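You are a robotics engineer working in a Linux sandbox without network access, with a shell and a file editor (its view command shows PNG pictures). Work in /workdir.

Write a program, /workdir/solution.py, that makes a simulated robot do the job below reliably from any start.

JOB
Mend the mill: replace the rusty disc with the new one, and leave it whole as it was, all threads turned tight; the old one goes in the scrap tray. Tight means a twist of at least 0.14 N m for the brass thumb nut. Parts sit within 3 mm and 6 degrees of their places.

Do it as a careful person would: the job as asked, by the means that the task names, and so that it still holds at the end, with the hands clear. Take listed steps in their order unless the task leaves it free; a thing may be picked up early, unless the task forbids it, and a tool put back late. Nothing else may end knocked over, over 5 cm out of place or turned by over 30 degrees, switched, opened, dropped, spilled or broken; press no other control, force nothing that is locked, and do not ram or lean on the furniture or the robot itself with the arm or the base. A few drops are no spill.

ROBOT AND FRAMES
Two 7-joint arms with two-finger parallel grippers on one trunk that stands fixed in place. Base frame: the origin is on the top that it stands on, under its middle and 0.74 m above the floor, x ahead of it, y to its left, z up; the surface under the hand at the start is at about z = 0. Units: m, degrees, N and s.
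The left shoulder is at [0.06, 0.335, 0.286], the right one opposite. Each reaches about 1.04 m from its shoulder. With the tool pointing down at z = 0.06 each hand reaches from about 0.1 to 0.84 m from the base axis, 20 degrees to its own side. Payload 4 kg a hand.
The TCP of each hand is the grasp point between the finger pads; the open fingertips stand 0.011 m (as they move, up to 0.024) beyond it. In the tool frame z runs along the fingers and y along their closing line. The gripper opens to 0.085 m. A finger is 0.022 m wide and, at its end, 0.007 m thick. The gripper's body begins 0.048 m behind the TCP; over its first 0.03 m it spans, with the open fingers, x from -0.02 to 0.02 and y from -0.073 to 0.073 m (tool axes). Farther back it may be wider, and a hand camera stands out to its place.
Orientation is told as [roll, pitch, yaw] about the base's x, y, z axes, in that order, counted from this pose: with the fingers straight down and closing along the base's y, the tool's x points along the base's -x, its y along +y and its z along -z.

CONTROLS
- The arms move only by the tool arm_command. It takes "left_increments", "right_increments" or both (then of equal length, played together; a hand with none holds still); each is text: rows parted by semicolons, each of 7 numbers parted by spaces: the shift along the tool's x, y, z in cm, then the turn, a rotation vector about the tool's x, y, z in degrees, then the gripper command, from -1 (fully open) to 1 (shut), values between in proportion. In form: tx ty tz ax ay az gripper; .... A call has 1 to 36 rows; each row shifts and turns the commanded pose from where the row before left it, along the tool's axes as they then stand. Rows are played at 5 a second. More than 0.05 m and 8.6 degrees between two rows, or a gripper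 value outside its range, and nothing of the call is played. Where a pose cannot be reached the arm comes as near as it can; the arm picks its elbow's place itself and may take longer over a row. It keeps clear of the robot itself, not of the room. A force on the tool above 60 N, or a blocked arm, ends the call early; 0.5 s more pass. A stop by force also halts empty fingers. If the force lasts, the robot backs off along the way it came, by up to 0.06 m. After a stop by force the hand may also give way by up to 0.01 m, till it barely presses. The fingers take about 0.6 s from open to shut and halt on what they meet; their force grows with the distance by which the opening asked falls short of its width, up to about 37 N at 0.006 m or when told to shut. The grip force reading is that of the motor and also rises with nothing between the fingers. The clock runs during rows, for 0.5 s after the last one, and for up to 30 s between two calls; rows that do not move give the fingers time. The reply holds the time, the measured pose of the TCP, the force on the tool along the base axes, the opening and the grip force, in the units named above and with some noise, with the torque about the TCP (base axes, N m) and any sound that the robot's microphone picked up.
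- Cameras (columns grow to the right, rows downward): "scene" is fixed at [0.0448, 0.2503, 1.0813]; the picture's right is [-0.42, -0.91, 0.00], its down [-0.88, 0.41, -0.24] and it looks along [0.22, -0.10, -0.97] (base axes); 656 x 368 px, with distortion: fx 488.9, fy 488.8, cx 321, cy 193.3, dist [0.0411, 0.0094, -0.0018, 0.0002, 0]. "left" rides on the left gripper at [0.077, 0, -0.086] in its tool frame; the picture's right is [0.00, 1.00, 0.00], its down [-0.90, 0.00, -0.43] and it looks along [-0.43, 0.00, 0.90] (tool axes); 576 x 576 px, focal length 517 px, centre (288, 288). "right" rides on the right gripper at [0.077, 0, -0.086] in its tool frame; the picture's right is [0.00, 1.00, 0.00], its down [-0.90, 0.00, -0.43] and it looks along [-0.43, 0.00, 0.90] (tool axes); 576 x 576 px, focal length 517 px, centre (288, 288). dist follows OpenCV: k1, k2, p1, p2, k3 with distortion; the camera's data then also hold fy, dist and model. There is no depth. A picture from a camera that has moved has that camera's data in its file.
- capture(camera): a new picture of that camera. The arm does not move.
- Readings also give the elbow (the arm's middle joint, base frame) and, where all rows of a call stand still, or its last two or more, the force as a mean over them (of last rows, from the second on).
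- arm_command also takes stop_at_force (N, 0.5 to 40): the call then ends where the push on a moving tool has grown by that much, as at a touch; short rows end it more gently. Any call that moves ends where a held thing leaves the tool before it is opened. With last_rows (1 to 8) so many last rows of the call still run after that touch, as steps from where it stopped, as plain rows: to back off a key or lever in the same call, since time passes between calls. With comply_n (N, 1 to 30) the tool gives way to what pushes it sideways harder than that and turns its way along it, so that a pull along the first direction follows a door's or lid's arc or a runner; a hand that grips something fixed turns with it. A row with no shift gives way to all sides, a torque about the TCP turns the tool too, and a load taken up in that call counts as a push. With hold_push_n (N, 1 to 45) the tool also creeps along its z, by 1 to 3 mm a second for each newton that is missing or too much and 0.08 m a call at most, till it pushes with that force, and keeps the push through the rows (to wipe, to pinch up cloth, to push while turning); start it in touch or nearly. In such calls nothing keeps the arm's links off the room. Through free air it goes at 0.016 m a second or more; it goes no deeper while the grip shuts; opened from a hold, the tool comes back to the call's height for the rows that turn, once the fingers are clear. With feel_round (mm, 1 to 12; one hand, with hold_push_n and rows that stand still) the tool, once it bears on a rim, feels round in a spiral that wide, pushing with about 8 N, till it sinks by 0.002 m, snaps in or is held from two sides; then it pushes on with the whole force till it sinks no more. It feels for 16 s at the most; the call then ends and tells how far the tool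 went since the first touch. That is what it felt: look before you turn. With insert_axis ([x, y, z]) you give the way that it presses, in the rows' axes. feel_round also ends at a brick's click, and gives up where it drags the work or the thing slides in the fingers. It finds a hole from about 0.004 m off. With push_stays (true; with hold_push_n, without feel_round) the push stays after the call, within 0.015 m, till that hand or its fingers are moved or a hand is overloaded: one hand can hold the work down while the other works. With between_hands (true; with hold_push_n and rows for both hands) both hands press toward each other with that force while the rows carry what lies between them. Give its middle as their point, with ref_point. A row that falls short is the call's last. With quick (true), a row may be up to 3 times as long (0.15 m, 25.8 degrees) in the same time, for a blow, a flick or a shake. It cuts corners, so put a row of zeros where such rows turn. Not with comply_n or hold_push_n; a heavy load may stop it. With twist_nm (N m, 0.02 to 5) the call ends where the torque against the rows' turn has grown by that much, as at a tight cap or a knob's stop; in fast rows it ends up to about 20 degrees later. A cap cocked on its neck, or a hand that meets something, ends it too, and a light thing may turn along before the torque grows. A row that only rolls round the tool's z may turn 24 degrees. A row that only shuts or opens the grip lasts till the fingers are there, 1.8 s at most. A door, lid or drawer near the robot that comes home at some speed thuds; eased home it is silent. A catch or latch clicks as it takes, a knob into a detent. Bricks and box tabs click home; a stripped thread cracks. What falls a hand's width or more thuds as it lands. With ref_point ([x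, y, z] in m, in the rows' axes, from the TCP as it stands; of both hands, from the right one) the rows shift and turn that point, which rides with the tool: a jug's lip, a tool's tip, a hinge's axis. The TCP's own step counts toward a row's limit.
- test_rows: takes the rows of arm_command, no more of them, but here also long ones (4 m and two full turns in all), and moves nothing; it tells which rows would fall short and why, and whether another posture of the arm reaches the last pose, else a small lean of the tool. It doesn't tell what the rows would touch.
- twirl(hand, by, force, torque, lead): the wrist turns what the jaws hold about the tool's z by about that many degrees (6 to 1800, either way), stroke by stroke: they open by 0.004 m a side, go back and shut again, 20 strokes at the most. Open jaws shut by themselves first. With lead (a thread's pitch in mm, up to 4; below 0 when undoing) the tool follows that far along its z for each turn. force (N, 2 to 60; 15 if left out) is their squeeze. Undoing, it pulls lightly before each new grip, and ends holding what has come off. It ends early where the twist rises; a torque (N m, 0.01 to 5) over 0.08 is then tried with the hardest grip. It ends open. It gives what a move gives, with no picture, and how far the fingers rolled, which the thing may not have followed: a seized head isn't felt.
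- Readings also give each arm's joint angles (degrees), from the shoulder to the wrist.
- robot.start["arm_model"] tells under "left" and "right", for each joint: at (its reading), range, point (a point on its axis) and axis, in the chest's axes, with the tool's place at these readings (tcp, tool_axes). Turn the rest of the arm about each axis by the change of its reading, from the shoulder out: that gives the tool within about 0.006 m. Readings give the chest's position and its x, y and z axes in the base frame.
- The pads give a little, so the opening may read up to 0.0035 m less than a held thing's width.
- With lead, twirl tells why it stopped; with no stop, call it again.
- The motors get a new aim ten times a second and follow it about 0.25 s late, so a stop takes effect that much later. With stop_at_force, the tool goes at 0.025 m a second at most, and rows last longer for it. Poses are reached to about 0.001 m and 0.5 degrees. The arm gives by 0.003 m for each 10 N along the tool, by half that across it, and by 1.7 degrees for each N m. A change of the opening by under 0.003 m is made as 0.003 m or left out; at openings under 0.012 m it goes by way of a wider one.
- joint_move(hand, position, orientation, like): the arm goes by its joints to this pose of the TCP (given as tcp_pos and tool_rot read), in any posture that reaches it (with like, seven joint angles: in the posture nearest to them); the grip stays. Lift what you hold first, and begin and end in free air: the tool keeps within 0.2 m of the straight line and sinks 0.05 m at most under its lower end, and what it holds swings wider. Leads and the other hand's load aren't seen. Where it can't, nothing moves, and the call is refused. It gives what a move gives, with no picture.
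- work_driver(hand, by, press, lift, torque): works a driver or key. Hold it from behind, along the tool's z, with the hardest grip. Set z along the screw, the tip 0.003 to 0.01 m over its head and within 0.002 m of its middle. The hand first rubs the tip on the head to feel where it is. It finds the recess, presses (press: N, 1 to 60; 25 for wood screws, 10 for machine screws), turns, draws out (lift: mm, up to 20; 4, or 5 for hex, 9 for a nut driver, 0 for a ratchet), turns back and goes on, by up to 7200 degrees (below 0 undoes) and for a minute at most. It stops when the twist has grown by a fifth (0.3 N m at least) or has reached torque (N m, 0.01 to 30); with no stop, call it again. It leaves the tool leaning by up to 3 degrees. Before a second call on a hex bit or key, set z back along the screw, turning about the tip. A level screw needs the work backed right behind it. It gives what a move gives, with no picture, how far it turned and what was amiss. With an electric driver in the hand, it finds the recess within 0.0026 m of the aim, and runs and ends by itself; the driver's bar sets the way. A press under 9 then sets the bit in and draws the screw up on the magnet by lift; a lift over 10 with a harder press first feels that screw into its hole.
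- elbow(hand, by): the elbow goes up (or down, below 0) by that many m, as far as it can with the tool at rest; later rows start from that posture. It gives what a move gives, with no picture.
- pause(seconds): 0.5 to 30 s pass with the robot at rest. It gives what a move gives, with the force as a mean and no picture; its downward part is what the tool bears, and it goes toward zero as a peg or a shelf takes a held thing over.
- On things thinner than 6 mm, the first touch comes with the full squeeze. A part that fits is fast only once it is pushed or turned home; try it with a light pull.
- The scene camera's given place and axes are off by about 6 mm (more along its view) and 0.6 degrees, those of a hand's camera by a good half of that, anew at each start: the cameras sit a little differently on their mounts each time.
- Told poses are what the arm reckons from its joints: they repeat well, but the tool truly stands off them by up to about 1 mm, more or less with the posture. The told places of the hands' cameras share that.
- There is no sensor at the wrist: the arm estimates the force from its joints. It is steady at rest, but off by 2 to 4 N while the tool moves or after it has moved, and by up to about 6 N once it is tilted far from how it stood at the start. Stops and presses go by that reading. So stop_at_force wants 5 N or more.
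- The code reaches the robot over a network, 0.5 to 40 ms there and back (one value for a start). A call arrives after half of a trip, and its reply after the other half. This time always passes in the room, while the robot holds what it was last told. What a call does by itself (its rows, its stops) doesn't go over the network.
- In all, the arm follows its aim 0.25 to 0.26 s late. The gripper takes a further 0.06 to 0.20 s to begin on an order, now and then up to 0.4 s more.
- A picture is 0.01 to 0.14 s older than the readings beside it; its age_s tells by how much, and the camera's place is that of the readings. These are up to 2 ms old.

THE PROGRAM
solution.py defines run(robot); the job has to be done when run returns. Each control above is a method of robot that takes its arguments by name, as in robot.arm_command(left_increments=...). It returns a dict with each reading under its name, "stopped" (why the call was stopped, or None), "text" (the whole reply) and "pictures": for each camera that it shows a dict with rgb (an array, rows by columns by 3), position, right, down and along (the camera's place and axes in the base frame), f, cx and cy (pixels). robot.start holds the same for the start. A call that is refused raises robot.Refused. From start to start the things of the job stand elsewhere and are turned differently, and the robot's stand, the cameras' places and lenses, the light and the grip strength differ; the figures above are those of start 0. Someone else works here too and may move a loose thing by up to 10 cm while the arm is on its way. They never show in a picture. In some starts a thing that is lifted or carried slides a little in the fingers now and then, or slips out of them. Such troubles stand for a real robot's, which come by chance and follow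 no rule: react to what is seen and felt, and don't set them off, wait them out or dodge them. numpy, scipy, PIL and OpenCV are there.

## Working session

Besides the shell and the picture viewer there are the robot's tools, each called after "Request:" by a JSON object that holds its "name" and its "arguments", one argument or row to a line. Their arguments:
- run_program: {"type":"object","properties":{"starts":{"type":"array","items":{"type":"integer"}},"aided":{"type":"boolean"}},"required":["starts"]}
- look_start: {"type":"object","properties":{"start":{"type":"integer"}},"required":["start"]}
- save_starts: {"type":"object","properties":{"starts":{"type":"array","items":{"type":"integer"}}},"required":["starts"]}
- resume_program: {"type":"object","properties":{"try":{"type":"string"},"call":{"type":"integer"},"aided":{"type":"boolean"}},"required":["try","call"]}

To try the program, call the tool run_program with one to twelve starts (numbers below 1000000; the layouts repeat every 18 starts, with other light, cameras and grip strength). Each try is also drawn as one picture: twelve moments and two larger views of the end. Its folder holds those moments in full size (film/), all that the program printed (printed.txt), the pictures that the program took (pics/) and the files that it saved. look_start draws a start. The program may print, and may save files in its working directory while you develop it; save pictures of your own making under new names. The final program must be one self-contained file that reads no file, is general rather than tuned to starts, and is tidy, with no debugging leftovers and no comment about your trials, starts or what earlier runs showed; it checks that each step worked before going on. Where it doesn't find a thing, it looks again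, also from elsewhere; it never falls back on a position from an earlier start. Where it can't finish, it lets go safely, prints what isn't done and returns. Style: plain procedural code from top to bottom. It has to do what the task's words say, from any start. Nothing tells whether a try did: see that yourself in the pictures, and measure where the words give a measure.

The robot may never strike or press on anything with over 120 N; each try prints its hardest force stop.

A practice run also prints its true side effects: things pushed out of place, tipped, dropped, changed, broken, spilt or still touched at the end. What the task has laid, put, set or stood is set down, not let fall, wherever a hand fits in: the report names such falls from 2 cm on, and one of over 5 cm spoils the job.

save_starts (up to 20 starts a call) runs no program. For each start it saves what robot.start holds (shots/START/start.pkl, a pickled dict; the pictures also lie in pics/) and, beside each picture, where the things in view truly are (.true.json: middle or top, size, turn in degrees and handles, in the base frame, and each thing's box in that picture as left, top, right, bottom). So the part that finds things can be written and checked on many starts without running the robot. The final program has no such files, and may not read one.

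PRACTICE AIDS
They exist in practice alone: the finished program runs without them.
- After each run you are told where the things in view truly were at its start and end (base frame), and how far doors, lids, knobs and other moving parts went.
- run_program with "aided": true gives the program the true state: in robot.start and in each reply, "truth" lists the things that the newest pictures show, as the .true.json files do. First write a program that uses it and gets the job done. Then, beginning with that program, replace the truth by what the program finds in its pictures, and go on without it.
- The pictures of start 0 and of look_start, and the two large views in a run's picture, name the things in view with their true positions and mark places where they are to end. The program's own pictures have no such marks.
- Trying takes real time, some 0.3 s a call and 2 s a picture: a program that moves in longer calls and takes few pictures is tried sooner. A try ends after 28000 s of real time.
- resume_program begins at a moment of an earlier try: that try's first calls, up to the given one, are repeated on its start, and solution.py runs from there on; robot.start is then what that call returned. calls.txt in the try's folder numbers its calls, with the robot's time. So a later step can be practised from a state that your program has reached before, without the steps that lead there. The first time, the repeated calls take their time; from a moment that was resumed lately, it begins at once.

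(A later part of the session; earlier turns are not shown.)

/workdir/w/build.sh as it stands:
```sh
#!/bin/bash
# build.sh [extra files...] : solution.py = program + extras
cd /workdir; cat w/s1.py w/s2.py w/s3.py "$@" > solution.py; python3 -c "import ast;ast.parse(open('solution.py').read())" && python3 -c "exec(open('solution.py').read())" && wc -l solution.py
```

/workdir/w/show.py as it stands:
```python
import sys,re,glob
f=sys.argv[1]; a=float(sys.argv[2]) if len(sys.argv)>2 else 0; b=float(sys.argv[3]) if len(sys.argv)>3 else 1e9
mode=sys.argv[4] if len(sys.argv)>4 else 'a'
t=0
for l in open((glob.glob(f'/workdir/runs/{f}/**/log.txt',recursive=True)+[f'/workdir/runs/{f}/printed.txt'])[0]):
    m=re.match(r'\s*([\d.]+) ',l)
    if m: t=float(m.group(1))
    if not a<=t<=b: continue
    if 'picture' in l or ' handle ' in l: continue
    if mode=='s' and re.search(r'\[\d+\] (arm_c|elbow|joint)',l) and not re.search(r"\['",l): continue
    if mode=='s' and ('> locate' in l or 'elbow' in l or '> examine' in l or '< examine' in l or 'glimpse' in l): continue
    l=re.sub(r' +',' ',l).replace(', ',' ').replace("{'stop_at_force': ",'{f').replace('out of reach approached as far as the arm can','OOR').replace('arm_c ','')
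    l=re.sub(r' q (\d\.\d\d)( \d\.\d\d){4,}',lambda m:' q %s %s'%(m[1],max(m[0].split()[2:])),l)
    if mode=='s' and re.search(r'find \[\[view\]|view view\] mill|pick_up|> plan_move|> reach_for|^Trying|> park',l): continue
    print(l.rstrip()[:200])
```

View /workdir/runs/044_start2002/film.png

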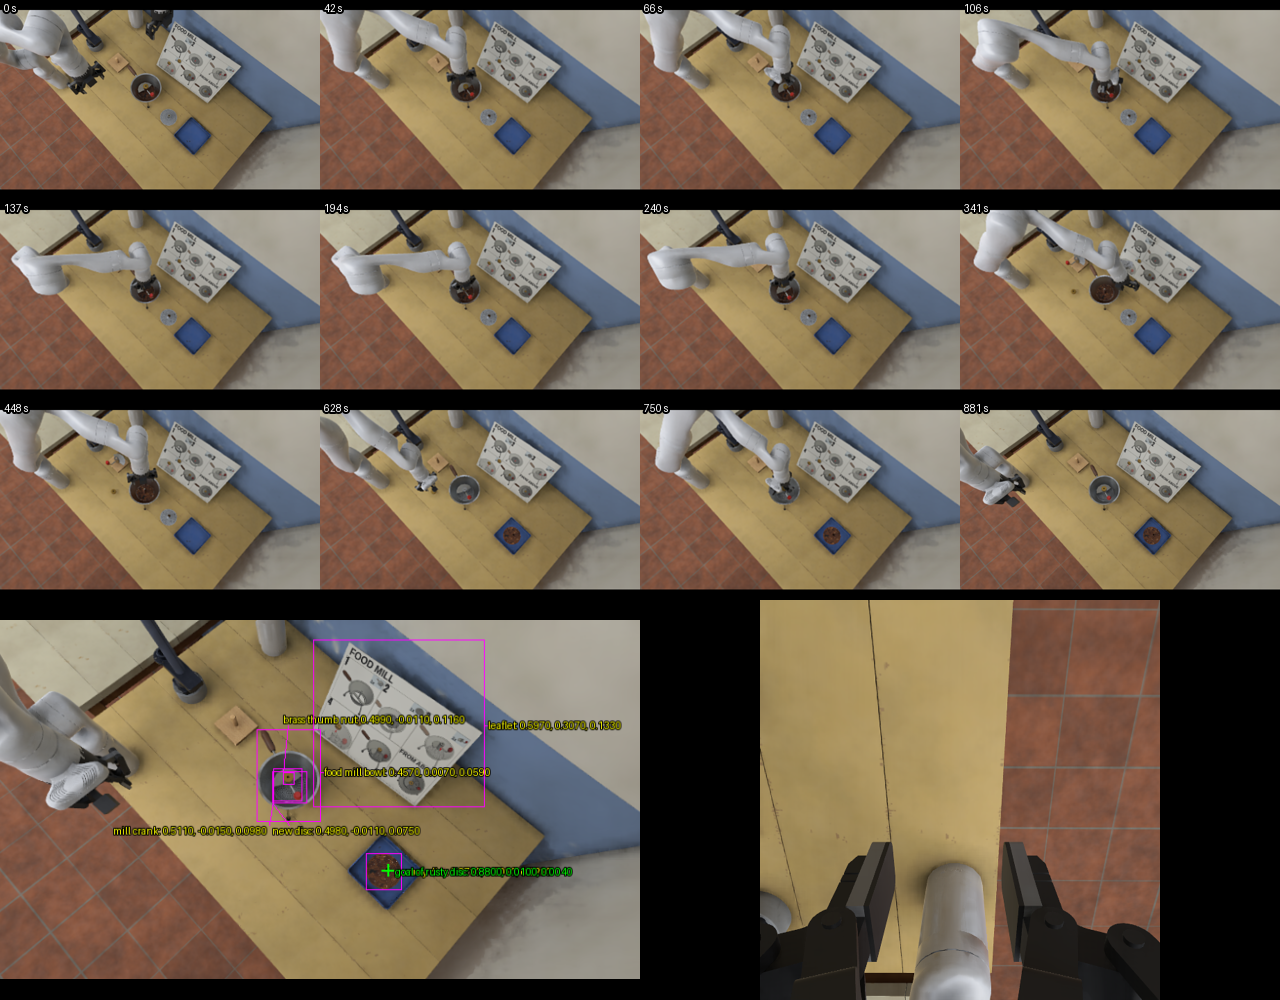

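```bash
cd /workdir && cp solution.py w/clean_044.py && w/build.sh w/dbg.py
```

```text
1642 solution.py
```

Request:
{"name": "run_program", "arguments": {
  "starts": [2002,2003,2004,2005,2006,2007,2008,2009,2010,2011,2012,2013],
  "aided": true
}}

```text
start 2002: the program ran to its end; ended at 942 s after 355 calls; force stops 0; side effects: none; picture: runs/045_start2002/film.png
truly, at the start (base frame, m): food mill bowl middle [0.451, 0.015, 0.059], turned -8.0 degrees; new disc middle [0.703, -0.008, 0.025], turned 106.0 degrees; mill crank middle [0.508, 0.003, 0.098], turned -8.0 degrees; brass thumb nut middle [0.495, 0.005, 0.116], turned -8.0 degrees; rusty disc middle [0.495, 0.005, 0.075], turned -8.0 degrees; scrap tray top [0.88, 0.01, 0.004], turned 0.0 degrees; leaflet middle [0.597, 0.307, 0.133], turned 5.0 degrees; crank rest middle [0.205, 0.02, 0.03], turned 0.0 degrees
truly, at the end (base frame, m): food mill bowl middle [0.455, 0.009, 0.059], turned -13.0 degrees; new disc middle [0.497, -0.006, 0.075], turned 97.0 degrees; mill crank middle [0.511, -0.009, 0.098], turned -14.0 degrees; brass thumb nut middle [0.498, -0.006, 0.116], turned 28.0 degrees; rusty disc middle [0.88, 0.011, 0.029], turned -82.0 degrees; scrap tray top [0.88, 0.01, 0.004], turned 0.0 degrees; leaflet middle [0.597, 0.307, 0.133], turned 5.0 degrees
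237 Trying again: the nut slipped out of the fingers.
634 Trying again: the nut slipped out of the fingers.
938 The mill is mended.

start 2003: the program ran to its end; ended at 864 s after 316 calls; force stops 0; side effects: none; picture: runs/045_start2003/film.png
truly, at the start (base frame, m): food mill bowl middle [0.247, 0.201, 0.059], turned -100.0 degrees; new disc middle [0.34, -0.06, 0.025], turned -1.0 degrees; mill crank middle [0.233, 0.144, 0.098], turned -100.0 degrees; brass thumb nut middle [0.235, 0.157, 0.116], turned -100.0 degrees; rusty disc middle [0.235, 0.157, 0.075], turned -100.0 degrees; scrap tray top [0.26, -0.23, 0.004], turned -90.0 degrees; leaflet middle [0.53, 0.22, 0.133], turned -84.0 degrees; crank rest middle [0.27, 0.445, 0.03], turned -90.0 degrees; scrap tray middle [0.26, -0.23, 0.011], turned -90.0 degrees
truly, at the end (base frame, m): food mill bowl middle [0.249, 0.199, 0.059], turned -101.0 degrees; new disc middle [0.236, 0.156, 0.075], turned 19.0 degrees; mill crank middle [0.234, 0.143, 0.098], turned -101.0 degrees; brass thumb nut middle [0.236, 0.156, 0.116], turned 180.0 degrees; rusty disc middle [0.26, -0.23, 0.029], turned -36.0 degrees; scrap tray top [0.26, -0.23, 0.004], turned -90.0 degrees; leaflet middle [0.53, 0.22, 0.133], turned -84.0 degrees; crank rest middle [0.27, 0.446, 0.03], turned -90.0 degrees; scrap tray middle [0.26, -0.23, 0.011], turned -90.0 degrees
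860 The mill is mended.

start 2004: the program ran to its end; ended at 704 s after 277 calls; force stops 0; side effects: none; picture: runs/045_start2004/film.png
truly, at the start (base frame, m): food mill bowl middle [0.238, 0.222, 0.059], turned -86.0 degrees; new disc middle [0.299, -0.001, 0.025], turned -80.0 degrees; mill crank middle [0.238, 0.164, 0.098], turned -86.0 degrees; brass thumb nut middle [0.237, 0.177, 0.116], turned -86.0 degrees; rusty disc middle [0.237, 0.177, 0.075], turned -86.0 degrees; scrap tray top [0.31, -0.18, 0.004], turned -90.0 degrees; leaflet middle [0.496, 0.151, 0.133], turned -84.0 degrees; crank rest middle [0.32, 0.495, 0.03], turned -90.0 degrees; scrap tray middle [0.31, -0.18, 0.011], turned -90.0 degrees
truly, at the end (base frame, m): food mill bowl middle [0.251, 0.131, 0.059], turned 116.0 degrees; new disc middle [0.261, 0.069, 0.025], turned -76.0 degrees; mill crank middle [0.314, 0.483, 0.057], turned -120.0 degrees; brass thumb nut middle [0.301, 0.659, 0.009], turned 56.0 degrees; rusty disc middle [0.311, -0.179, 0.029], turned -174.0 degrees; scrap tray top [0.31, -0.18, 0.004], turned -90.0 degrees; leaflet middle [0.496, 0.151, 0.133], turned -84.0 degrees; crank rest middle [0.321, 0.495, 0.03], turned -90.0 degrees; scrap tray middle [0.31, -0.18, 0.011], turned -90.0 degrees
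552 Trying again: the new disc is not where it was.
606 Trying again: the fingers cannot get at the new disc.
647 Trying again: the fingers cannot get at the new disc.
688 Stopped: PRACTICE CUT: the fingers cannot get at the new disc. Not done: new disc to the mill, crank to the mill, nut to the mill, nut turned tight.

start 2005: the program ran to its end; ended at 863 s after 317 calls; force stops 0; side effects: none; picture: runs/045_start2005/film.png
truly, at the start (base frame, m): food mill bowl middle [0.336, 0.319, 0.059], turned -96.0 degrees; new disc middle [0.356, 0.058, 0.025], turned 34.0 degrees; mill crank middle [0.326, 0.262, 0.098], turned -96.0 degrees; brass thumb nut middle [0.327, 0.275, 0.116], turned -96.0 degrees; rusty disc middle [0.327, 0.275, 0.075], turned -96.0 degrees; scrap tray top [0.31, -0.13, 0.004], turned -90.0 degrees; crank rest middle [0.32, 0.545, 0.03], turned -90.0 degrees; scrap tray middle [0.31, -0.13, 0.011], turned -90.0 degrees; leaflet middle [0.606, 0.294, 0.133], turned -92.0 degrees
truly, at the end (base frame, m): food mill bowl middle [0.337, 0.32, 0.059], turned -94.0 degrees; new disc middle [0.329, 0.276, 0.075], turned 73.0 degrees; mill crank middle [0.327, 0.263, 0.098], turned -96.0 degrees; brass thumb nut middle [0.329, 0.276, 0.116], turned 169.0 degrees; rusty disc middle [0.31, -0.131, 0.029], turned -15.0 degrees; scrap tray top [0.31, -0.13, 0.004], turned -90.0 degrees; leaflet middle [0.606, 0.294, 0.133], turned -92.0 degrees; scrap tray middle [0.31, -0.13, 0.011], turned -90.0 degrees
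860 The mill is mended.

start 2006: the program ran to its end; ended at 974 s after 349 calls; force stops 0; side effects: none; picture: runs/045_start2006/film.png
truly, at the start (base frame, m): food mill bowl middle [0.3, 0.219, 0.059], turned -98.0 degrees; new disc middle [0.374, -0.02, 0.025], turned -126.0 degrees; mill crank middle [0.287, 0.163, 0.098], turned -98.0 degrees; brass thumb nut middle [0.289, 0.175, 0.116], turned -98.0 degrees; rusty disc middle [0.289, 0.175, 0.075], turned -98.0 degrees; scrap tray top [0.36, -0.23, 0.004], turned -90.0 degrees; leaflet middle [0.586, 0.105, 0.133], turned -95.0 degrees; crank rest middle [0.37, 0.445, 0.03], turned -90.0 degrees; scrap tray middle [0.36, -0.23, 0.011], turned -90.0 degrees
truly, at the end (base frame, m): food mill bowl middle [0.297, 0.215, 0.059], turned -102.0 degrees; new disc middle [0.284, 0.173, 0.075], turned -122.0 degrees; mill crank middle [0.282, 0.159, 0.098], turned -102.0 degrees; brass thumb nut middle [0.284, 0.172, 0.116], turned -18.0 degrees; rusty disc middle [0.36, -0.229, 0.029], turned -54.0 degrees; scrap tray top [0.36, -0.23, 0.004], turned -90.0 degrees; scrap tray middle [0.36, -0.23, 0.011], turned -90.0 degrees; crank rest middle [0.371, 0.445, 0.03], turned -90.0 degrees; leaflet middle [0.586, 0.105, 0.133], turned -95.0 degrees
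620 Trying again: the nut is not where it was.
971 The mill is mended.

start 2007: the program ran to its end; ended at 848 s after 315 calls; force stops 0; side effects: none; picture: runs/045_start2007/film.png
truly, at the start (base frame, m): food mill bowl middle [0.337, 0.204, 0.059], turned -103.0 degrees; new disc middle [0.24, -0.025, 0.025], turned 88.0 degrees; mill crank middle [0.32, 0.149, 0.098], turned -103.0 degrees; brass thumb nut middle [0.323, 0.161, 0.116], turned -103.0 degrees; rusty disc middle [0.323, 0.161, 0.075], turned -103.0 degrees; scrap tray top [0.31, -0.18, 0.004], turned -90.0 degrees; crank rest middle [0.32, 0.495, 0.03], turned -90.0 degrees; leaflet middle [0.603, 0.151, 0.133], turned -97.0 degrees; scrap tray middle [0.31, -0.18, 0.011], turned -90.0 degrees
truly, at the end (base frame, m): food mill bowl middle [0.336, 0.204, 0.059], turned -105.0 degrees; new disc middle [0.32, 0.162, 0.075], turned 127.0 degrees; mill crank middle [0.317, 0.149, 0.098], turned -105.0 degrees; brass thumb nut middle [0.32, 0.162, 0.116], turned 132.0 degrees; rusty disc middle [0.311, -0.179, 0.029], turned -126.0 degrees; scrap tray top [0.31, -0.18, 0.004], turned -90.0 degrees; crank rest middle [0.321, 0.495, 0.03], turned -90.0 degrees; scrap tray middle [0.31, -0.18, 0.011], turned -90.0 degrees; leaflet middle [0.603, 0.151, 0.133], turned -97.0 degrees
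845 The mill is mended.

start 2008: the program ran to its end; ended at 873 s after 315 calls; force stops 0; side effects: none; picture: runs/045_start2008/film.png
truly, at the start (base frame, m): food mill bowl middle [0.283, 0.188, 0.059], turned -112.0 degrees; new disc middle [0.412, -0.065, 0.025], turned 106.0 degrees; mill crank middle [0.257, 0.136, 0.098], turned -112.0 degrees; brass thumb nut middle [0.262, 0.148, 0.116], turned -112.0 degrees; rusty disc middle [0.262, 0.148, 0.075], turned -112.0 degrees; scrap tray top [0.36, -0.23, 0.004], turned -90.0 degrees; crank rest middle [0.37, 0.445, 0.03], turned -90.0 degrees; leaflet middle [0.615, 0.058, 0.133], turned -88.0 degrees; scrap tray middle [0.36, -0.23, 0.011], turned -90.0 degrees
truly, at the end (base frame, m): food mill bowl middle [0.283, 0.188, 0.059], turned -112.0 degrees; new disc middle [0.262, 0.149, 0.075], turned 119.0 degrees; mill crank middle [0.256, 0.136, 0.098], turned -112.0 degrees; brass thumb nut middle [0.262, 0.148, 0.116], turned 123.0 degrees; rusty disc middle [0.361, -0.229, 0.029], turned -75.0 degrees; scrap tray top [0.36, -0.23, 0.004], turned -90.0 degrees; scrap tray middle [0.36, -0.23, 0.011], turned -90.0 degrees; crank rest middle [0.37, 0.445, 0.03], turned -90.0 degrees
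869 The mill is mended.

start 2009: the program ran to its end; ended at 942 s after 348 calls; force stops 0; side effects: none; picture: runs/045_start2009/film.png
truly, at the start (base frame, m): food mill bowl middle [0.301, 0.284, 0.059], turned -123.0 degrees; new disc middle [0.301, 0.039, 0.025], turned -87.0 degrees; mill crank middle [0.265, 0.239, 0.098], turned -123.0 degrees; brass thumb nut middle [0.272, 0.249, 0.116], turned -123.0 degrees; rusty disc middle [0.273, 0.249, 0.075], turned -123.0 degrees; scrap tray top [0.31, -0.13, 0.004], turned -90.0 degrees; crank rest middle [0.32, 0.545, 0.03], turned -90.0 degrees; scrap tray middle [0.31, -0.13, 0.011], turned -90.0 degrees; leaflet middle [0.591, 0.22, 0.133], turned -94.0 degrees
truly, at the end (base frame, m): food mill bowl middle [0.299, 0.285, 0.059], turned -124.0 degrees; new disc middle [0.271, 0.25, 0.075], turned -58.0 degrees; mill crank middle [0.263, 0.239, 0.098], turned -125.0 degrees; brass thumb nut middle [0.27, 0.25, 0.116], turned 134.0 degrees; rusty disc middle [0.311, -0.129, 0.029], turned -63.0 degrees; scrap tray top [0.31, -0.13, 0.004], turned -90.0 degrees; leaflet middle [0.591, 0.22, 0.133], turned -94.0 degrees; crank rest middle [0.321, 0.546, 0.03], turned -90.0 degrees; scrap tray middle [0.31, -0.13, 0.011], turned -90.0 degrees
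601 Trying again: the nut is not where it was.
939 The mill is mended.

start 2010: the program ran to its end; ended at 1045 s after 399 calls; force stops 0; side effects: none; picture: runs/045_start2010/film.png
truly, at the start (base frame, m): food mill bowl middle [0.291, 0.21, 0.059], turned -64.0 degrees; new disc middle [0.26, -0.045, 0.025], turned -106.0 degrees; mill crank middle [0.312, 0.156, 0.098], turned -64.0 degrees; brass thumb nut middle [0.306, 0.167, 0.116], turned -64.0 degrees; rusty disc middle [0.306, 0.167, 0.075], turned -64.0 degrees; scrap tray top [0.36, -0.23, 0.004], turned -90.0 degrees; scrap tray middle [0.36, -0.23, 0.011], turned -90.0 degrees; leaflet middle [0.638, 0.179, 0.133], turned -91.0 degrees
truly, at the end (base frame, m): food mill bowl middle [0.293, 0.2, 0.059], turned -66.0 degrees; new disc middle [0.307, 0.158, 0.075], turned -179.0 degrees; mill crank middle [0.313, 0.145, 0.098], turned -66.0 degrees; brass thumb nut middle [0.307, 0.157, 0.116], turned -97.0 degrees; rusty disc middle [0.361, -0.229, 0.029], turned -25.0 degrees; scrap tray top [0.36, -0.23, 0.004], turned -90.0 degrees; crank rest middle [0.37, 0.445, 0.03], turned -90.0 degrees; scrap tray middle [0.36, -0.23, 0.011], turned -90.0 degrees; leaflet middle [0.638, 0.179, 0.133], turned -91.0 degrees
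521 Trying again: the fingers did not get a proper hold of the new disc.
611 Trying again: the new disc slipped out of the fingers.
1041 The mill is mended.

start 2011: the program ran to its end; ended at 867 s after 316 calls; force stops 0; side effects: none; picture: runs/045_start2011/film.png
truly, at the start (base frame, m): food mill bowl middle [0.267, 0.222, 0.059], turned -81.0 degrees; new disc middle [0.313, -0.034, 0.025], turned -82.0 degrees; mill crank middle [0.272, 0.164, 0.098], turned -81.0 degrees; brass thumb nut middle [0.27, 0.177, 0.116], turned -81.0 degrees; rusty disc middle [0.27, 0.177, 0.075], turned -81.0 degrees; scrap tray top [0.26, -0.23, 0.004], turned -90.0 degrees; leaflet middle [0.53, 0.176, 0.133], turned -94.0 degrees; crank rest middle [0.27, 0.445, 0.03], turned -90.0 degrees
truly, at the end (base frame, m): food mill bowl middle [0.267, 0.219, 0.059], turned -82.0 degrees; new disc middle [0.269, 0.175, 0.075], turned -58.0 degrees; mill crank middle [0.27, 0.161, 0.098], turned -83.0 degrees; brass thumb nut middle [0.269, 0.174, 0.116], turned 138.0 degrees; rusty disc middle [0.261, -0.23, 0.029], turned -32.0 degrees; scrap tray top [0.26, -0.23, 0.004], turned -90.0 degrees; leaflet middle [0.53, 0.176, 0.133], turned -94.0 degrees; crank rest middle [0.27, 0.445, 0.03], turned -90.0 degrees; scrap tray middle [0.26, -0.23, 0.011], turned -90.0 degrees
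864 The mill is mended.

start 2012: the program ran to its end; ended at 896 s after 337 calls; force stops 0; side effects: none; picture: runs/045_start2012/film.png
truly, at the start (base frame, m): food mill bowl middle [0.292, 0.206, 0.059], turned -120.0 degrees; new disc middle [0.276, -0.048, 0.025], turned 85.0 degrees; mill crank middle [0.259, 0.158, 0.098], turned -120.0 degrees; brass thumb nut middle [0.265, 0.169, 0.116], turned -120.0 degrees; rusty disc middle [0.265, 0.169, 0.075], turned -120.0 degrees; scrap tray top [0.36, -0.23, 0.004], turned -90.0 degrees; leaflet middle [0.655, 0.179, 0.133], turned -96.0 degrees; crank rest middle [0.37, 0.445, 0.03], turned -90.0 degrees; scrap tray middle [0.36, -0.23, 0.011], turned -90.0 degrees
truly, at the end (base frame, m): food mill bowl middle [0.288, 0.205, 0.059], turned -123.0 degrees; new disc middle [0.261, 0.17, 0.075], turned 124.0 degrees; mill crank middle [0.253, 0.159, 0.098], turned -124.0 degrees; brass thumb nut middle [0.26, 0.17, 0.116], turned 129.0 degrees; rusty disc middle [0.36, -0.23, 0.029], turned -75.0 degrees; scrap tray top [0.36, -0.23, 0.004], turned -90.0 degrees; scrap tray middle [0.36, -0.23, 0.011], turned -90.0 degrees; crank rest middle [0.37, 0.446, 0.03], turned -90.0 degrees; leaflet middle [0.655, 0.179, 0.133], turned -96.0 degrees
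483 Trying again: the new disc slipped out of the fingers.
892 The mill is mended.

start 2013: the program ran to its end; ended at 836 s after 309 calls; force stops 0; side effects: none; picture: runs/045_start2013/film.png
truly, at the start (base frame, m): food mill bowl middle [0.366, 0.262, 0.059], turned -105.0 degrees; new disc middle [0.377, 0.016, 0.025], turned -125.0 degrees; mill crank middle [0.347, 0.207, 0.098], turned -105.0 degrees; brass thumb nut middle [0.35, 0.219, 0.116], turned -105.0 degrees; rusty disc middle [0.35, 0.22, 0.075], turned -105.0 degrees; scrap tray top [0.36, -0.18, 0.004], turned -90.0 degrees; scrap tray middle [0.36, -0.18, 0.011], turned -90.0 degrees; crank rest middle [0.37, 0.495, 0.03], turned -90.0 degrees; leaflet middle [0.658, 0.265, 0.133], turned -89.0 degrees
truly, at the end (base frame, m): food mill bowl middle [0.365, 0.261, 0.059], turned -107.0 degrees; new disc middle [0.348, 0.22, 0.075], turned -98.0 degrees; mill crank middle [0.344, 0.207, 0.098], turned -107.0 degrees; brass thumb nut middle [0.348, 0.22, 0.116], turned 173.0 degrees; rusty disc middle [0.361, -0.179, 0.029], turned -76.0 degrees; scrap tray top [0.36, -0.18, 0.004], turned -90.0 degrees; scrap tray middle [0.36, -0.18, 0.011], turned -90.0 degrees; crank rest middle [0.37, 0.495, 0.03], turned -90.0 degrees; leaflet middle [0.658, 0.265, 0.133], turned -89.0 degrees
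833 The mill is mended.
```

```bash
cd /workdir && python3 w/show.py 045_start2004 0 800 s | cut -c1-200 | head -120
```

```text
 0.0 > survey []
 0.0 > find_crank []
 42.5 - calibrate [[view view view view view view] arr(11200 4 4)] = True [-1.97 2.49 -7.74] [-0.09 0.24 0.14] 2.9s
 61.2 > bring [nut table]
 61.2 > unscrew []
 77.2 - track [view mill 0.45] = True (236.8 176.4 0.0 y-86.3 t0.0) q 0.98 TRUE c(238 222 59) y-86.0 t0 z[0.0 0.118]
 77.2 - track [view nut 0.25] = True (236.7 176.4 106.7 y-86.3 t0.0) q 0.87 TRUE c(237 177 116) y-86.0 t0 z[0.107 0.125]
 81.4 - track [view nut 0.25] = True (236.7 176.3 107.0 y-86.3 t0.0) q 0.71 TRUE c(237 177 116) y-86.0 t0 z[0.107 0.125]
 82.4 - track [view mill 0.45] = True (236.7 176.4 0.0 y-86.3 t0.0) q 0.90 TRUE c(238 222 59) y-86.0 t0 z[0.0 0.118]
 82.4 - track [view nut 0.25] = True (236.7 176.4 106.8 y-86.3 t0.0) q 0.68 s0.61 TRUE c(237 177 116) y-86.0 t0 z[0.107 0.125]
 100.9 - track [view mill 0.45] = True (236.8 176.3 0.0 y-86.3 t0.0) q 0.92 TRUE c(238 222 59) y-86.0 t0 z[0.0 0.118]
 100.9 - track [view nut 0.25] = True (237.7 176.5 106.7 y-86.3 t0.0) q 0.64 s0.84 TRUE c(237 177 116) y155.0 t0 z[0.107 0.125]
 119.3 - track [view mill 0.45] = True (236.8 176.2 0.0 y-86.3 t0.0) q 0.93 TRUE c(238 222 59) y-86.0 t0 z[0.0 0.118]
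 119.3 - track [view nut 0.25] = True (237.5 176.4 107.9 y-86.3 t0.0) q 0.65 s0.83 TRUE c(237 177 117) y39.0 t0 z[0.108 0.126]
 137.6 - track [view mill 0.45] = True (236.7 176.5 0.0 y-86.3 t0.0) q 0.94 TRUE c(238 222 59) y-86.0 t0 z[0.0 0.118]
 137.6 - track [view nut 0.25] = True (236.7 176.5 109.3 y-86.3 t0.0) q 0.64 s0.66 TRUE c(237 177 118) y-78.0 t0 z[0.109 0.127]
 155.7 - track [view mill 0.45] = True (236.7 176.1 0.0 y-86.3 t0.0) q 0.94 TRUE c(238 222 59) y-86.0 t0 z[0.0 0.118]
 155.7 - track [view nut 0.25] = True (236.7 176.2 110.1 y-86.3 t0.0) q 0.65 s0.65 TRUE c(237 177 119) y167.0 t0 z[0.11 0.128]
 173.7 - track [view mill 0.45] = True (236.8 176.8 0.0 y-86.3 t0.0) q 0.94 TRUE c(238 222 59) y-86.0 t0 z[0.0 0.118]
 173.7 - track [view nut 0.25] = True (237.4 177.1 110.5 y-86.3 t0.0) q 0.62 s0.79 TRUE c(237 177 120) y51.0 t0 z[0.111 0.129]
 191.9 - track [view mill 0.45] = True (237.4 176.8 0.0 y-86.3 t0.0) q 0.91 TRUE c(239 222 59) y-86.0 t0 z[0.0 0.118]
 191.9 - track [view nut 0.25] = True (238.2 176.9 111.0 y-86.3 t0.0) q 0.69 s0.87 TRUE c(238 177 121) y-64.0 t0 z[0.112 0.13]
 210.0 - track [view mill 0.45] = True (237.4 176.9 0.0 y-86.3 t0.0) q 0.90 TRUE c(239 222 59) y-86.0 t0 z[0.0 0.118]
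 210.0 - track [view nut 0.25] = True (237.4 176.9 112.7 y-86.3 t0.0) q 0.65 s0.66 TRUE c(238 177 122) y-180.0 t0 z[0.113 0.131]
 220.5 [89] l 10 {f6} [237.1 176.8 142.4] [0.0 0.0 -99.9] F [-1.5 -0.1 -1.0] w 0.0293 q [67 6 29 137 -5 36 -113] e [84 286 703] ['stopped in row 3 (left hand): the force on the tool changed by as much
 229.8 - track [view mill 0.45] = True (237.1 176.7 0.0 y-86.3 t0.0) q 0.89 TRUE c(239 222 59) y-86.0 t0 z[0.0 0.118]
 229.8 - track [view nut 0.25] = True (237.9 176.9 112.8 y-86.3 t0.0) q 0.58 s0.81 TRUE c(237 177 122) y64.0 t0 z[0.113 0.131]
 241.4 [98] l 11 {f6} [237.2 176.9 148.9] [0.1 0.0 -99.9] F [-1.2 0.9 -4.5] w 0.0293 q [67 5 28 137 -3 38 -115] e [81 296 705] ['stopped in row 9 (left hand): the force on the tool changed by as much 
 251.3 - track [view mill 0.45] = True (236.9 176.6 0.0 y-86.3 t0.0) q 0.93 TRUE c(239 222 59) y-86.0 t0 z[0.0 0.118]
 251.3 - track [view nut 0.25] = True (237.7 176.9 113.5 y-86.3 t0.0) q 0.57 s0.83 TRUE c(237 177 123) y-53.0 t0 z[0.114 0.132]
 262.0 [107] l 11 {f6} [237.2 177.0 142.9] [0.0 0.1 -100.2] F [-1.8 1.3 -0.2] w 0.0293 q [64 6 26 137 -4 37 -114] e [86 288 703] ['stopped in row 4 (left hand): the force on the tool changed by as muc
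 271.0 - track [view mill 0.45] = True (236.4 173.8 0.0 y-86.3 t0.0) q 0.40 s0.89 TRUE c(192 180 59) y-2.0 t0 z[0.0 0.118]
 271.0 - track [view nut 0.25] = True (237.3 174.1 113.5 y-86.3 t0.0) q 0.68 s0.82 TRUE c(237 174 123) y33.0 t0 z[0.114 0.132]
 283.3 - measure_load [view nut] = None (235.8 172.9 122.5 y157.6 t0.4) held(-0.4 -0.1 29.9 y-78.5 t179.5) q 0.79 0.80 TRUE c(236 174 132) y151.0 t0 z[0.123 0.141]
 283.3 - track [view mill] = True (235.5 173.7 0.0 y-86.3 t0.0) q 0.99 TRUE c(251 131 59) y116.0 t0 z[0.0 0.118]
 283.3 < unscrew = left 6.8s
 283.3 > set_down [table]
 288.7 - measure_load [view nut] = None (235.9 173.4 162.6 y155.7 t0.7) held(-0.6 -0.3 30.1 y-76.6 t179.2) q 0.75 0.85 TRUE c(236 174 173) y151.0 t0 z[0.164 0.182]
 309.2 - measure_load [view nut] = None (299.6 660.5 269.9 y60.2 t0.2) held(-0.7 -0.3 29.8 y-76.6 t179.1) q 0.92 TRUE c(300 660 280) y56.0 t1 z[0.27 0.289]
 322.9 [127] l 5 {f6} [301.1 659.1 28.9] [-0.2 -0.8 163.6] F [-0.4 0.7 0.7] w 0.0293 q [-53 38 0 113 1 28 68] e [211 541 616] ['stopped in row 5 (left hand): the force on the tool changed by as much a
 328.0 - track [view nut] = True (301.0 659.8 0.0 y60.0 t0.0) q 0.75 TRUE c(301 659 9) y56.0 t0 z[0.0 0.018]
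 328.0 > bring [crank rest]
 345.1 - find [[view view view] rest [0.302 0.504 0. ] 0.15] = [(320.2 495.1 0.0 y-90.0 t0.0) 0.912] TRUE c(320 495 30) y-90.0 t0 z[0.0 0.06]
 345.1 < plan_move = [left (-0.0 0.0 54.7 y150.0 t180.0) rest False 1.12 (320.2 495.1 15.0 y-120.0 t0.0)] 1.6s
 356.3 - track [view mill 0.45] = True (235.7 173.7 0.0 y-86.3 t0.0) q 0.98 TRUE c(251 131 59) y116.0 t0 z[0.0 0.118]
 356.3 - track [view crank 0.25] = True (236.4 172.2 55.4 y118.6 t3.1) q 0.34 s0.75 TRUE c(230 185 98) y118.0 t3 z[0.051 0.144]
 361.6 - track [view crank 0.25] = True (237.1 172.2 55.2 y118.3 t3.4) q 0.77 TRUE c(230 185 98) y118.0 t3 z[0.051 0.144]
 363.9 > set_down [rest]
 369.6 - measure_load [view crank] = None (237.0 172.3 129.0 y118.7 t3.2) held(-0.0 -0.1 55.5 y149.8 t179.9) q 0.88 TRUE c(230 185 172) y119.0 t3 z[0.126 0.219]
 378.0 - measure_load [view crank] = None (320.2 495.6 180.4 y-120.0 t0.3) held(0.4 -0.5 55.1 y149.6 t179.8) q 0.91 TRUE c(314 485 224) y-120.0 t0 z[0.181 0.267]
 378.0 - track [view rest 0.45] = True (320.9 495.2 0.0 y-90.0 t0.0) q 1.00 TRUE c(320 495 30) y-90.0 t0 z[0.0 0.06]
 388.0 [157] l 19 {f6} [320.2 494.5 69.4] [0.2 -0.2 -150.4] F [-0.8 -0.1 1.9] w 0.0252 q [-31 25 1 130 -1 24 4] e [210 428 666] ['stopped in row 19 (left hand): the force on the tool changed by as muc
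 393.4 - track [view rest 0.45] = True (321.3 495.3 0.0 y-90.0 t0.0) q 0.60 s0.66 TRUE c(321 495 30) y-90.0 t0 z[0.0 0.06]
 393.4 - track [view crank] = True (321.5 496.3 15.5 y-119.3 t3.2) q 0.62 s0.82 TRUE c(314 483 57) y-120.0 t4 z[0.01 0.104]
 393.4 > bring [old disc tray]
 435.9 - calibrate [[view view view view view view] arr(11200 4 4)] = True [-3.5 1.93 -9.88] [ 0.11 0.08 -0.15] 2.6s
 456.7 - find [[view view view] tray [ 0.292 -0.171 0. ] 0.15] = [(309.6 -179.7 0.0 y-0.0 t0.0) 0.761] TRUE c(310 -180 11) y-90.0 t0 z[0.0 0.022]
 459.6 < plan_move = [right (-2.5 0.0 49.4 y180.0 t165.0) tray False 2.74 (309.6 -179.7 4.0 y-150.0 t0.0)]
 465.2 - track [view mill 0.45] = True (235.9 174.2 0.0 y115.4 t0.0) q 1.00 TRUE c(251 131 59) y116.0 t0 z[0.0 0.118]
 470.2 > set_down [tray]
 475.1 - measure_load [view old disc] = None (236.4 174.0 129.6 y145.4 t0.2) held(10.5 -0.2 48.2 y-179.8 t165.4) q 0.87 TRUE c(237 173 155) y118.0 t0 z[0.13 0.18]
 483.7 - measure_load [view old disc] = None (308.7 -179.5 168.3 y-148.8 t0.8) held(10.3 -0.7 50.3 y179.0 t166.2) q 0.38 0.84 TRUE c(310 -179 194) y-173.0 t1 z[0.168 0.219]
 493.4 [200] r 10 {f6} [311.8 -178.9 54.9] [-0.1 -14.0 -150.7] F [0.9 0.4 3.8] w 0.0168 q [29 33 -1 120 0 40 -1] e [263 -220 638] ['stopped in row 10 (right hand): the force on the tool changed by as 
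 498.4 - track [view tray 0.45] = True (309.4 -177.2 0.0 y-0.3 t0.0) q 0.63 s0.71 TRUE c(310 -180 11) y-90.0 t0 z[0.0 0.022]
 498.4 - track [view old disc] = True (310.1 -178.8 4.0 y-150.3 t0.0) q 0.88 TRUE c(311 -179 29) y-174.0 t0 z[0.004 0.054]
 498.4 > bring [new disc mill]
 521.3 - find [[view view view] new disc [0.282 0.007 0. ] 0.15] = [(298.1 -0.9 0.0 y0.0 t0.0) 0.672] TRUE c(299 -1 25) y-80.0 t0 z[0.0 0.05]
 533.8 < plan_move = [left (-0.0 0.0 49.7 y180.0 t180.0) mill False 1.34 (235.9 174.2 50.0 y130.4 t0.0)]
 548.2 - track [view new disc 0.25] = True (298.5 -1.0 0.0 y60.0 t0.0) q 0.88 TRUE c(299 -1 25) y-80.0 t0 z[0.0 0.05]
 552.2 - track [view new disc 0.25] = False (298.5 -1.0 0.0 y60.0 t0.0) q 0.03 s0.00 TRUE c(261 69 25) y-76.0 t0 z[0.0 0.05]
 552.2 > recover [new disc the new disc is not where it was]
 591.4 - find [[view view view] new disc [ 0.298 -0.001 0. ] 0.15] = [(260.1 69.6 0.0 y0.0 t0.0) 0.724] TRUE c(261 69 25) y-76.0 t0 z[0.0 0.05]
 606.2 - find [[view view view] new disc [0.26 0.07 0. ] 0.15] = [(260.4 69.4 0.0 y0.0 t0.0) 0.617] TRUE c(261 69 25) y-76.0 t0 z[0.0 0.05]
 606.2 > recover [new disc the fingers cannot get at the new disc]
 647.4 - find [[view view view] new disc [0.26 0.069 0. ] 0.15] = [(260.5 69.3 0.0 y0.0 t0.0) 0.596] TRUE c(261 69 25) y-76.0 t0 z[0.0 0.05]
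 647.4 > recover [new disc the fingers cannot get at the new disc]
 688.4 - find [[view view view] new disc [0.26 0.069 0. ] 0.15] = [(260.5 69.2 0.0 y0.0 t0.0) 0.652] TRUE c(261 69 25) y-76.0 t0 z[0.0 0.05]
Stopped: PRACTICE CUT: the fingers cannot get at the new disc. Not done: new disc to the mill crank to the mill nut to the mill nut turned tight.
 688.4 > withdraw []
```

View /workdir/runs/045_start2004/film.png

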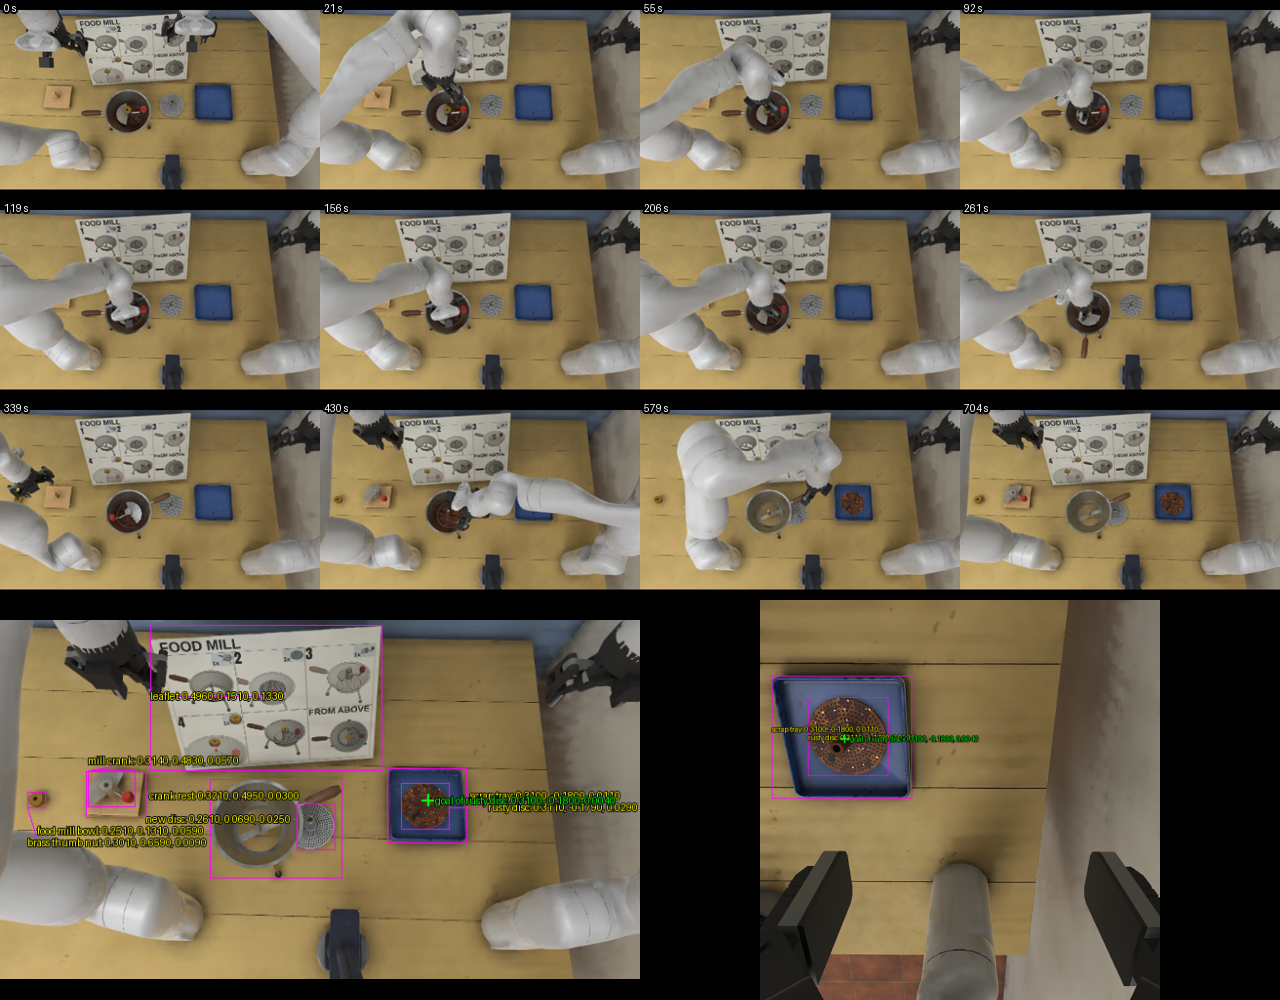

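```bash
cd /workdir && python3 w/show.py 045_start2004 190 290 a | cut -c1-260
```

```text
 191.9 [76] l 16 [236.5 176.9 140.3] [0.3 0.0 15.9] F [-0.4 0.0 -1.4] w 0.042 q [40 6 0 137 0 36 123] e [101 302 704]
 191.9 - track [view mill 0.45] = True (237.4 176.8 0.0 y-86.3 t0.0) q 0.91 TRUE c(239 222 59) y-86.0 t0 z[0.0 0.118]
 191.9 - track [view nut 0.25] = True (238.2 176.9 111.0 y-86.3 t0.0) q 0.69 s0.87 TRUE c(238 177 121) y-64.0 t0 z[0.112 0.13]
 193.3 [78] l 2 [237.6 176.8 140.1] [0.3 0.0 16.0] F [-1.4 1.5 -0.9] w 0.042 q [40 6 0 137 0 36 123] e [102 300 704]
 194.4 [79] l 1 [237.6 176.7 140.1] [0.2 0.0 16.0] F [-1.5 1.2 -0.8] w 0.0296 q [40 6 0 137 0 36 123] e [102 300 704]
 200.9 [80] l 30 [237.8 177.2 140.9] [0.0 -0.1 -100.0] F [-1.0 0.7 -1.6] w 0.0296 q [67 6 29 138 -5 36 -113] e [85 284 704]
 201.9 [81] l 2 [237.8 177.2 140.9] [0.0 -0.1 -100.0] F [-1.0 0.6 -1.7] w 0.0296 q [67 6 29 137 -5 36 -113] e [85 285 703]
 202.8 [82] l 1 [237.7 177.2 140.9] [0.0 -0.1 -100.0] F [-1.3 0.6 -1.8] w 0.0415 q [67 6 29 137 -5 36 -113] e [85 285 703]
 206.3 [83] l 15 [237.5 176.7 140.6] [0.0 0.0 137.8] F [-0.8 0.6 -0.6] w 0.0415 q [54 6 15 137 -2 36 5] e [93 294 704]
 210.0 [84] l 16 [237.7 176.8 140.6] [-0.2 0.0 16.1] F [-0.6 1.6 -0.8] w 0.0415 q [42 6 2 137 0 36 124] e [99 301 704]
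 210.0 - track [view mill 0.45] = True (237.4 176.9 0.0 y-86.3 t0.0) q 0.90 TRUE c(239 222 59) y-86.0 t0 z[0.0 0.118]
 210.0 - track [view nut 0.25] = True (237.4 176.9 112.7 y-86.3 t0.0) q 0.65 s0.66 TRUE c(238 177 122) y-180.0 t0 z[0.113 0.131]
 211.5 [86] l 2 [237.5 176.7 141.4] [-0.2 0.0 16.2] F [-1.6 0.7 -1.5] w 0.0415 q [42 6 2 137 0 36 124] e [98 302 704]
 212.4 [87] l 1 [237.4 176.9 141.4] [-0.1 0.1 16.2] F [-1.4 1.3 -1.9] w 0.0293 q [42 6 2 137 0 36 124] e [98 302 704]
 219.3 [88] l 32 [237.4 176.9 142.4] [0.0 0.1 -99.8] F [-0.6 0.9 -0.8] w 0.0293 q [67 6 30 137 -5 36 -114] e [84 286 703]
 220.5 [89] l 10 {f6} [237.1 176.8 142.4] [0.0 0.0 -99.9] F [-1.5 -0.1 -1.0] w 0.0293 q [67 6 29 137 -5 36 -113] e [84 286 703] ['stopped in row 3 (left hand): the force on the tool changed by as much
 221.4 [90] l 2 [237.1 176.8 142.4] [0.0 0.0 -99.9] F [-1.5 -0.4 -1.0] w 0.0293 q [67 6 29 137 -5 36 -113] e [84 286 703]
 222.5 [91] l 1 [237.1 176.8 142.4] [0.0 0.0 -99.9] F [-0.9 0.5 -1.0] w 0.0423 q [67 6 29 137 -5 36 -113] e [84 286 703]
 226.0 [92] l 15 [237.9 176.7 142.5] [0.1 -0.2 137.9] F [-1.9 0.7 -1.3] w 0.0423 q [51 6 12 137 -2 37 4] e [94 297 704]
 229.8 [93] l 16 [237.6 176.8 142.4] [-0.1 0.0 16.0] F [-0.8 0.3 -0.5] w 0.0423 q [41 6 0 137 0 36 123] e [97 304 703]
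 229.8 - track [view mill 0.45] = True (237.1 176.7 0.0 y-86.3 t0.0) q 0.89 TRUE c(239 222 59) y-86.0 t0 z[0.0 0.118]
 229.8 - track [view nut 0.25] = True (237.9 176.9 112.8 y-86.3 t0.0) q 0.58 s0.81 TRUE c(237 177 122) y64.0 t0 z[0.113 0.131]
 231.1 [95] l 2 [237.6 176.7 142.4] [-0.1 0.0 16.1] F [-0.8 0.4 -0.5] w 0.0423 q [41 6 0 137 0 36 123] e [97 304 703]
 232.2 [96] l 1 [237.6 176.8 142.4] [0.0 0.0 16.1] F [-0.2 0.7 -0.6] w 0.0293 q [41 6 0 137 0 36 123] e [97 304 703]
 239.2 [97] l 32 [237.4 176.5 143.2] [0.1 -0.1 -99.9] F [-0.5 0.6 2.9] w 0.0293 q [66 6 28 137 -4 37 -114] e [85 288 703]
 241.4 [98] l 11 {f6} [237.2 176.9 148.9] [0.1 0.0 -99.9] F [-1.2 0.9 -4.5] w 0.0293 q [67 5 28 137 -3 38 -115] e [81 296 705] ['stopped in row 9 (left hand): the force on the tool changed by as much 
 242.9 [99] l 5 [237.0 176.0 143.1] [0.0 -0.1 -99.9] F [-0.6 -0.2 2.6] w 0.0293 q [66 6 28 137 -5 37 -114] e [84 289 703]
 244.1 [100] l 1 [237.2 176.4 141.8] [0.0 -0.1 -100.2] F [-1.2 0.7 1.0] w 0.0423 q [66 6 28 137 -5 36 -113] e [85 287 703]
 247.6 [101] l 15 [237.3 176.8 141.6] [0.0 0.1 137.7] F [-0.3 0.8 -1.2] w 0.0423 q [50 6 10 137 -1 36 4] e [93 298 704]
 251.3 [102] l 16 [237.3 176.5 141.7] [-0.1 0.1 15.8] F [-1.6 0.4 -1.1] w 0.0423 q [38 6 -1 137 0 36 123] e [100 304 704]
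 251.3 - track [view mill 0.45] = True (236.9 176.6 0.0 y-86.3 t0.0) q 0.93 TRUE c(239 222 59) y-86.0 t0 z[0.0 0.118]
 251.3 - track [view nut 0.25] = True (237.7 176.9 113.5 y-86.3 t0.0) q 0.57 s0.83 TRUE c(237 177 123) y-53.0 t0 z[0.114 0.132]
 252.7 [104] l 2 [237.2 176.5 141.7] [-0.1 0.1 15.9] F [-1.6 0.4 -1.0] w 0.0423 q [38 6 -1 137 0 36 123] e [100 304 704]
 253.8 [105] l 1 [237.2 176.6 141.7] [-0.1 0.1 15.9] F [-1.7 1.4 -0.9] w 0.0296 q [38 6 -1 137 0 36 123] e [100 304 704]
 260.7 [106] l 32 [236.6 176.7 143.0] [-0.1 0.2 -100.4] F [-3.7 1.6 -0.6] w 0.0293 q [64 6 26 137 -4 37 -114] e [86 288 703]
 262.0 [107] l 11 {f6} [237.2 177.0 142.9] [0.0 0.1 -100.2] F [-1.8 1.3 -0.2] w 0.0293 q [64 6 26 137 -4 37 -114] e [86 288 703] ['stopped in row 4 (left hand): the force on the tool changed by as muc
 262.9 [108] l 2 [237.2 177.0 142.9] [0.0 0.2 -100.3] F [-1.2 3.6 0.0] w 0.0293 q [64 6 26 137 -4 37 -114] e [86 288 703]
 263.8 [109] l 1 [237.4 175.9 142.9] [0.1 -0.3 -100.3] F [-0.7 1.1 -0.8] w 0.0423 q [64 6 26 137 -4 36 -114] e [86 289 704]
 267.3 [110] l 15 [236.5 176.5 142.9] [0.2 -0.1 137.9] F [-1.0 0.7 0.2] w 0.0423 q [48 6 9 137 -2 37 4] e [94 299 704]
 271.0 [111] l 16 [236.4 176.4 142.8] [0.0 0.1 15.7] F [0.2 0.2 -1.4] w 0.0423 q [38 6 -2 136 0 36 123] e [98 305 704]
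 271.0 - track [view mill 0.45] = True (236.4 173.8 0.0 y-86.3 t0.0) q 0.40 s0.89 TRUE c(192 180 59) y-2.0 t0 z[0.0 0.118]
 271.0 - track [view nut 0.25] = True (237.3 174.1 113.5 y-86.3 t0.0) q 0.68 s0.82 TRUE c(237 174 123) y33.0 t0 z[0.114 0.132]
 272.7 [113] l 2 [236.4 173.8 143.1] [0.0 0.1 15.2] F [-0.6 0.9 -0.7] w 0.0423 q [39 6 -2 136 0 37 123] e [101 304 704]
 273.8 [114] l 1 [236.4 173.9 143.1] [0.1 0.1 15.2] F [-0.3 1.3 -0.4] w 0.0293 q [39 6 -2 136 0 37 123] e [101 304 704]
 280.7 [115] l 32 [236.1 173.0 144.0] [-0.1 -0.1 -100.8] F [-1.0 0.9 -1.1] w 0.0293 q [65 6 26 137 -4 37 -114] e [86 288 704]
 283.3 [116] l 10 {f6} [236.1 173.3 152.4] [-0.1 -0.1 -100.9] F [-1.2 0.7 -2.9] w 0.0293 q [65 4 26 136 -3 39 -115] e [81 298 705]
 283.3 - measure_load [view nut] = None (235.8 172.9 122.5 y157.6 t0.4) held(-0.4 -0.1 29.9 y-78.5 t179.5) q 0.79 0.80 TRUE c(236 174 132) y151.0 t0 z[0.123 0.141]
 283.3 - track [view mill] = True (235.5 173.7 0.0 y-86.3 t0.0) q 0.99 TRUE c(251 131 59) y116.0 t0 z[0.0 0.118]
 283.3 < unscrew = left 6.8s
 283.3 < pick_up = table 6.8s
 283.3 > locate [table]
 283.3 > set_down [table]
 286.8 [118] l 10 {f10} [236.4 173.9 192.8] [-0.1 -0.1 -100.8] F [-0.6 -0.2 -4.0] w 0.0293 q [66 -1 25 131 0 49 -120] e [63 338 707]
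 288.7 [119] joint l 1 [236.3 173.9 192.7] [-0.1 -0.1 -100.9] F [-0.5 -0.2 -4.0] w 0.0293 q [66 -1 25 131 0 49 -120] e [63 338 707]
 288.7 - measure_load [view nut] = None (235.9 173.4 162.6 y155.7 t0.7) held(-0.6 -0.3 30.1 y-76.6 t179.2) q 0.75 0.85 TRUE c(236 174 173) y151.0 t0 z[0.164 0.182]
```

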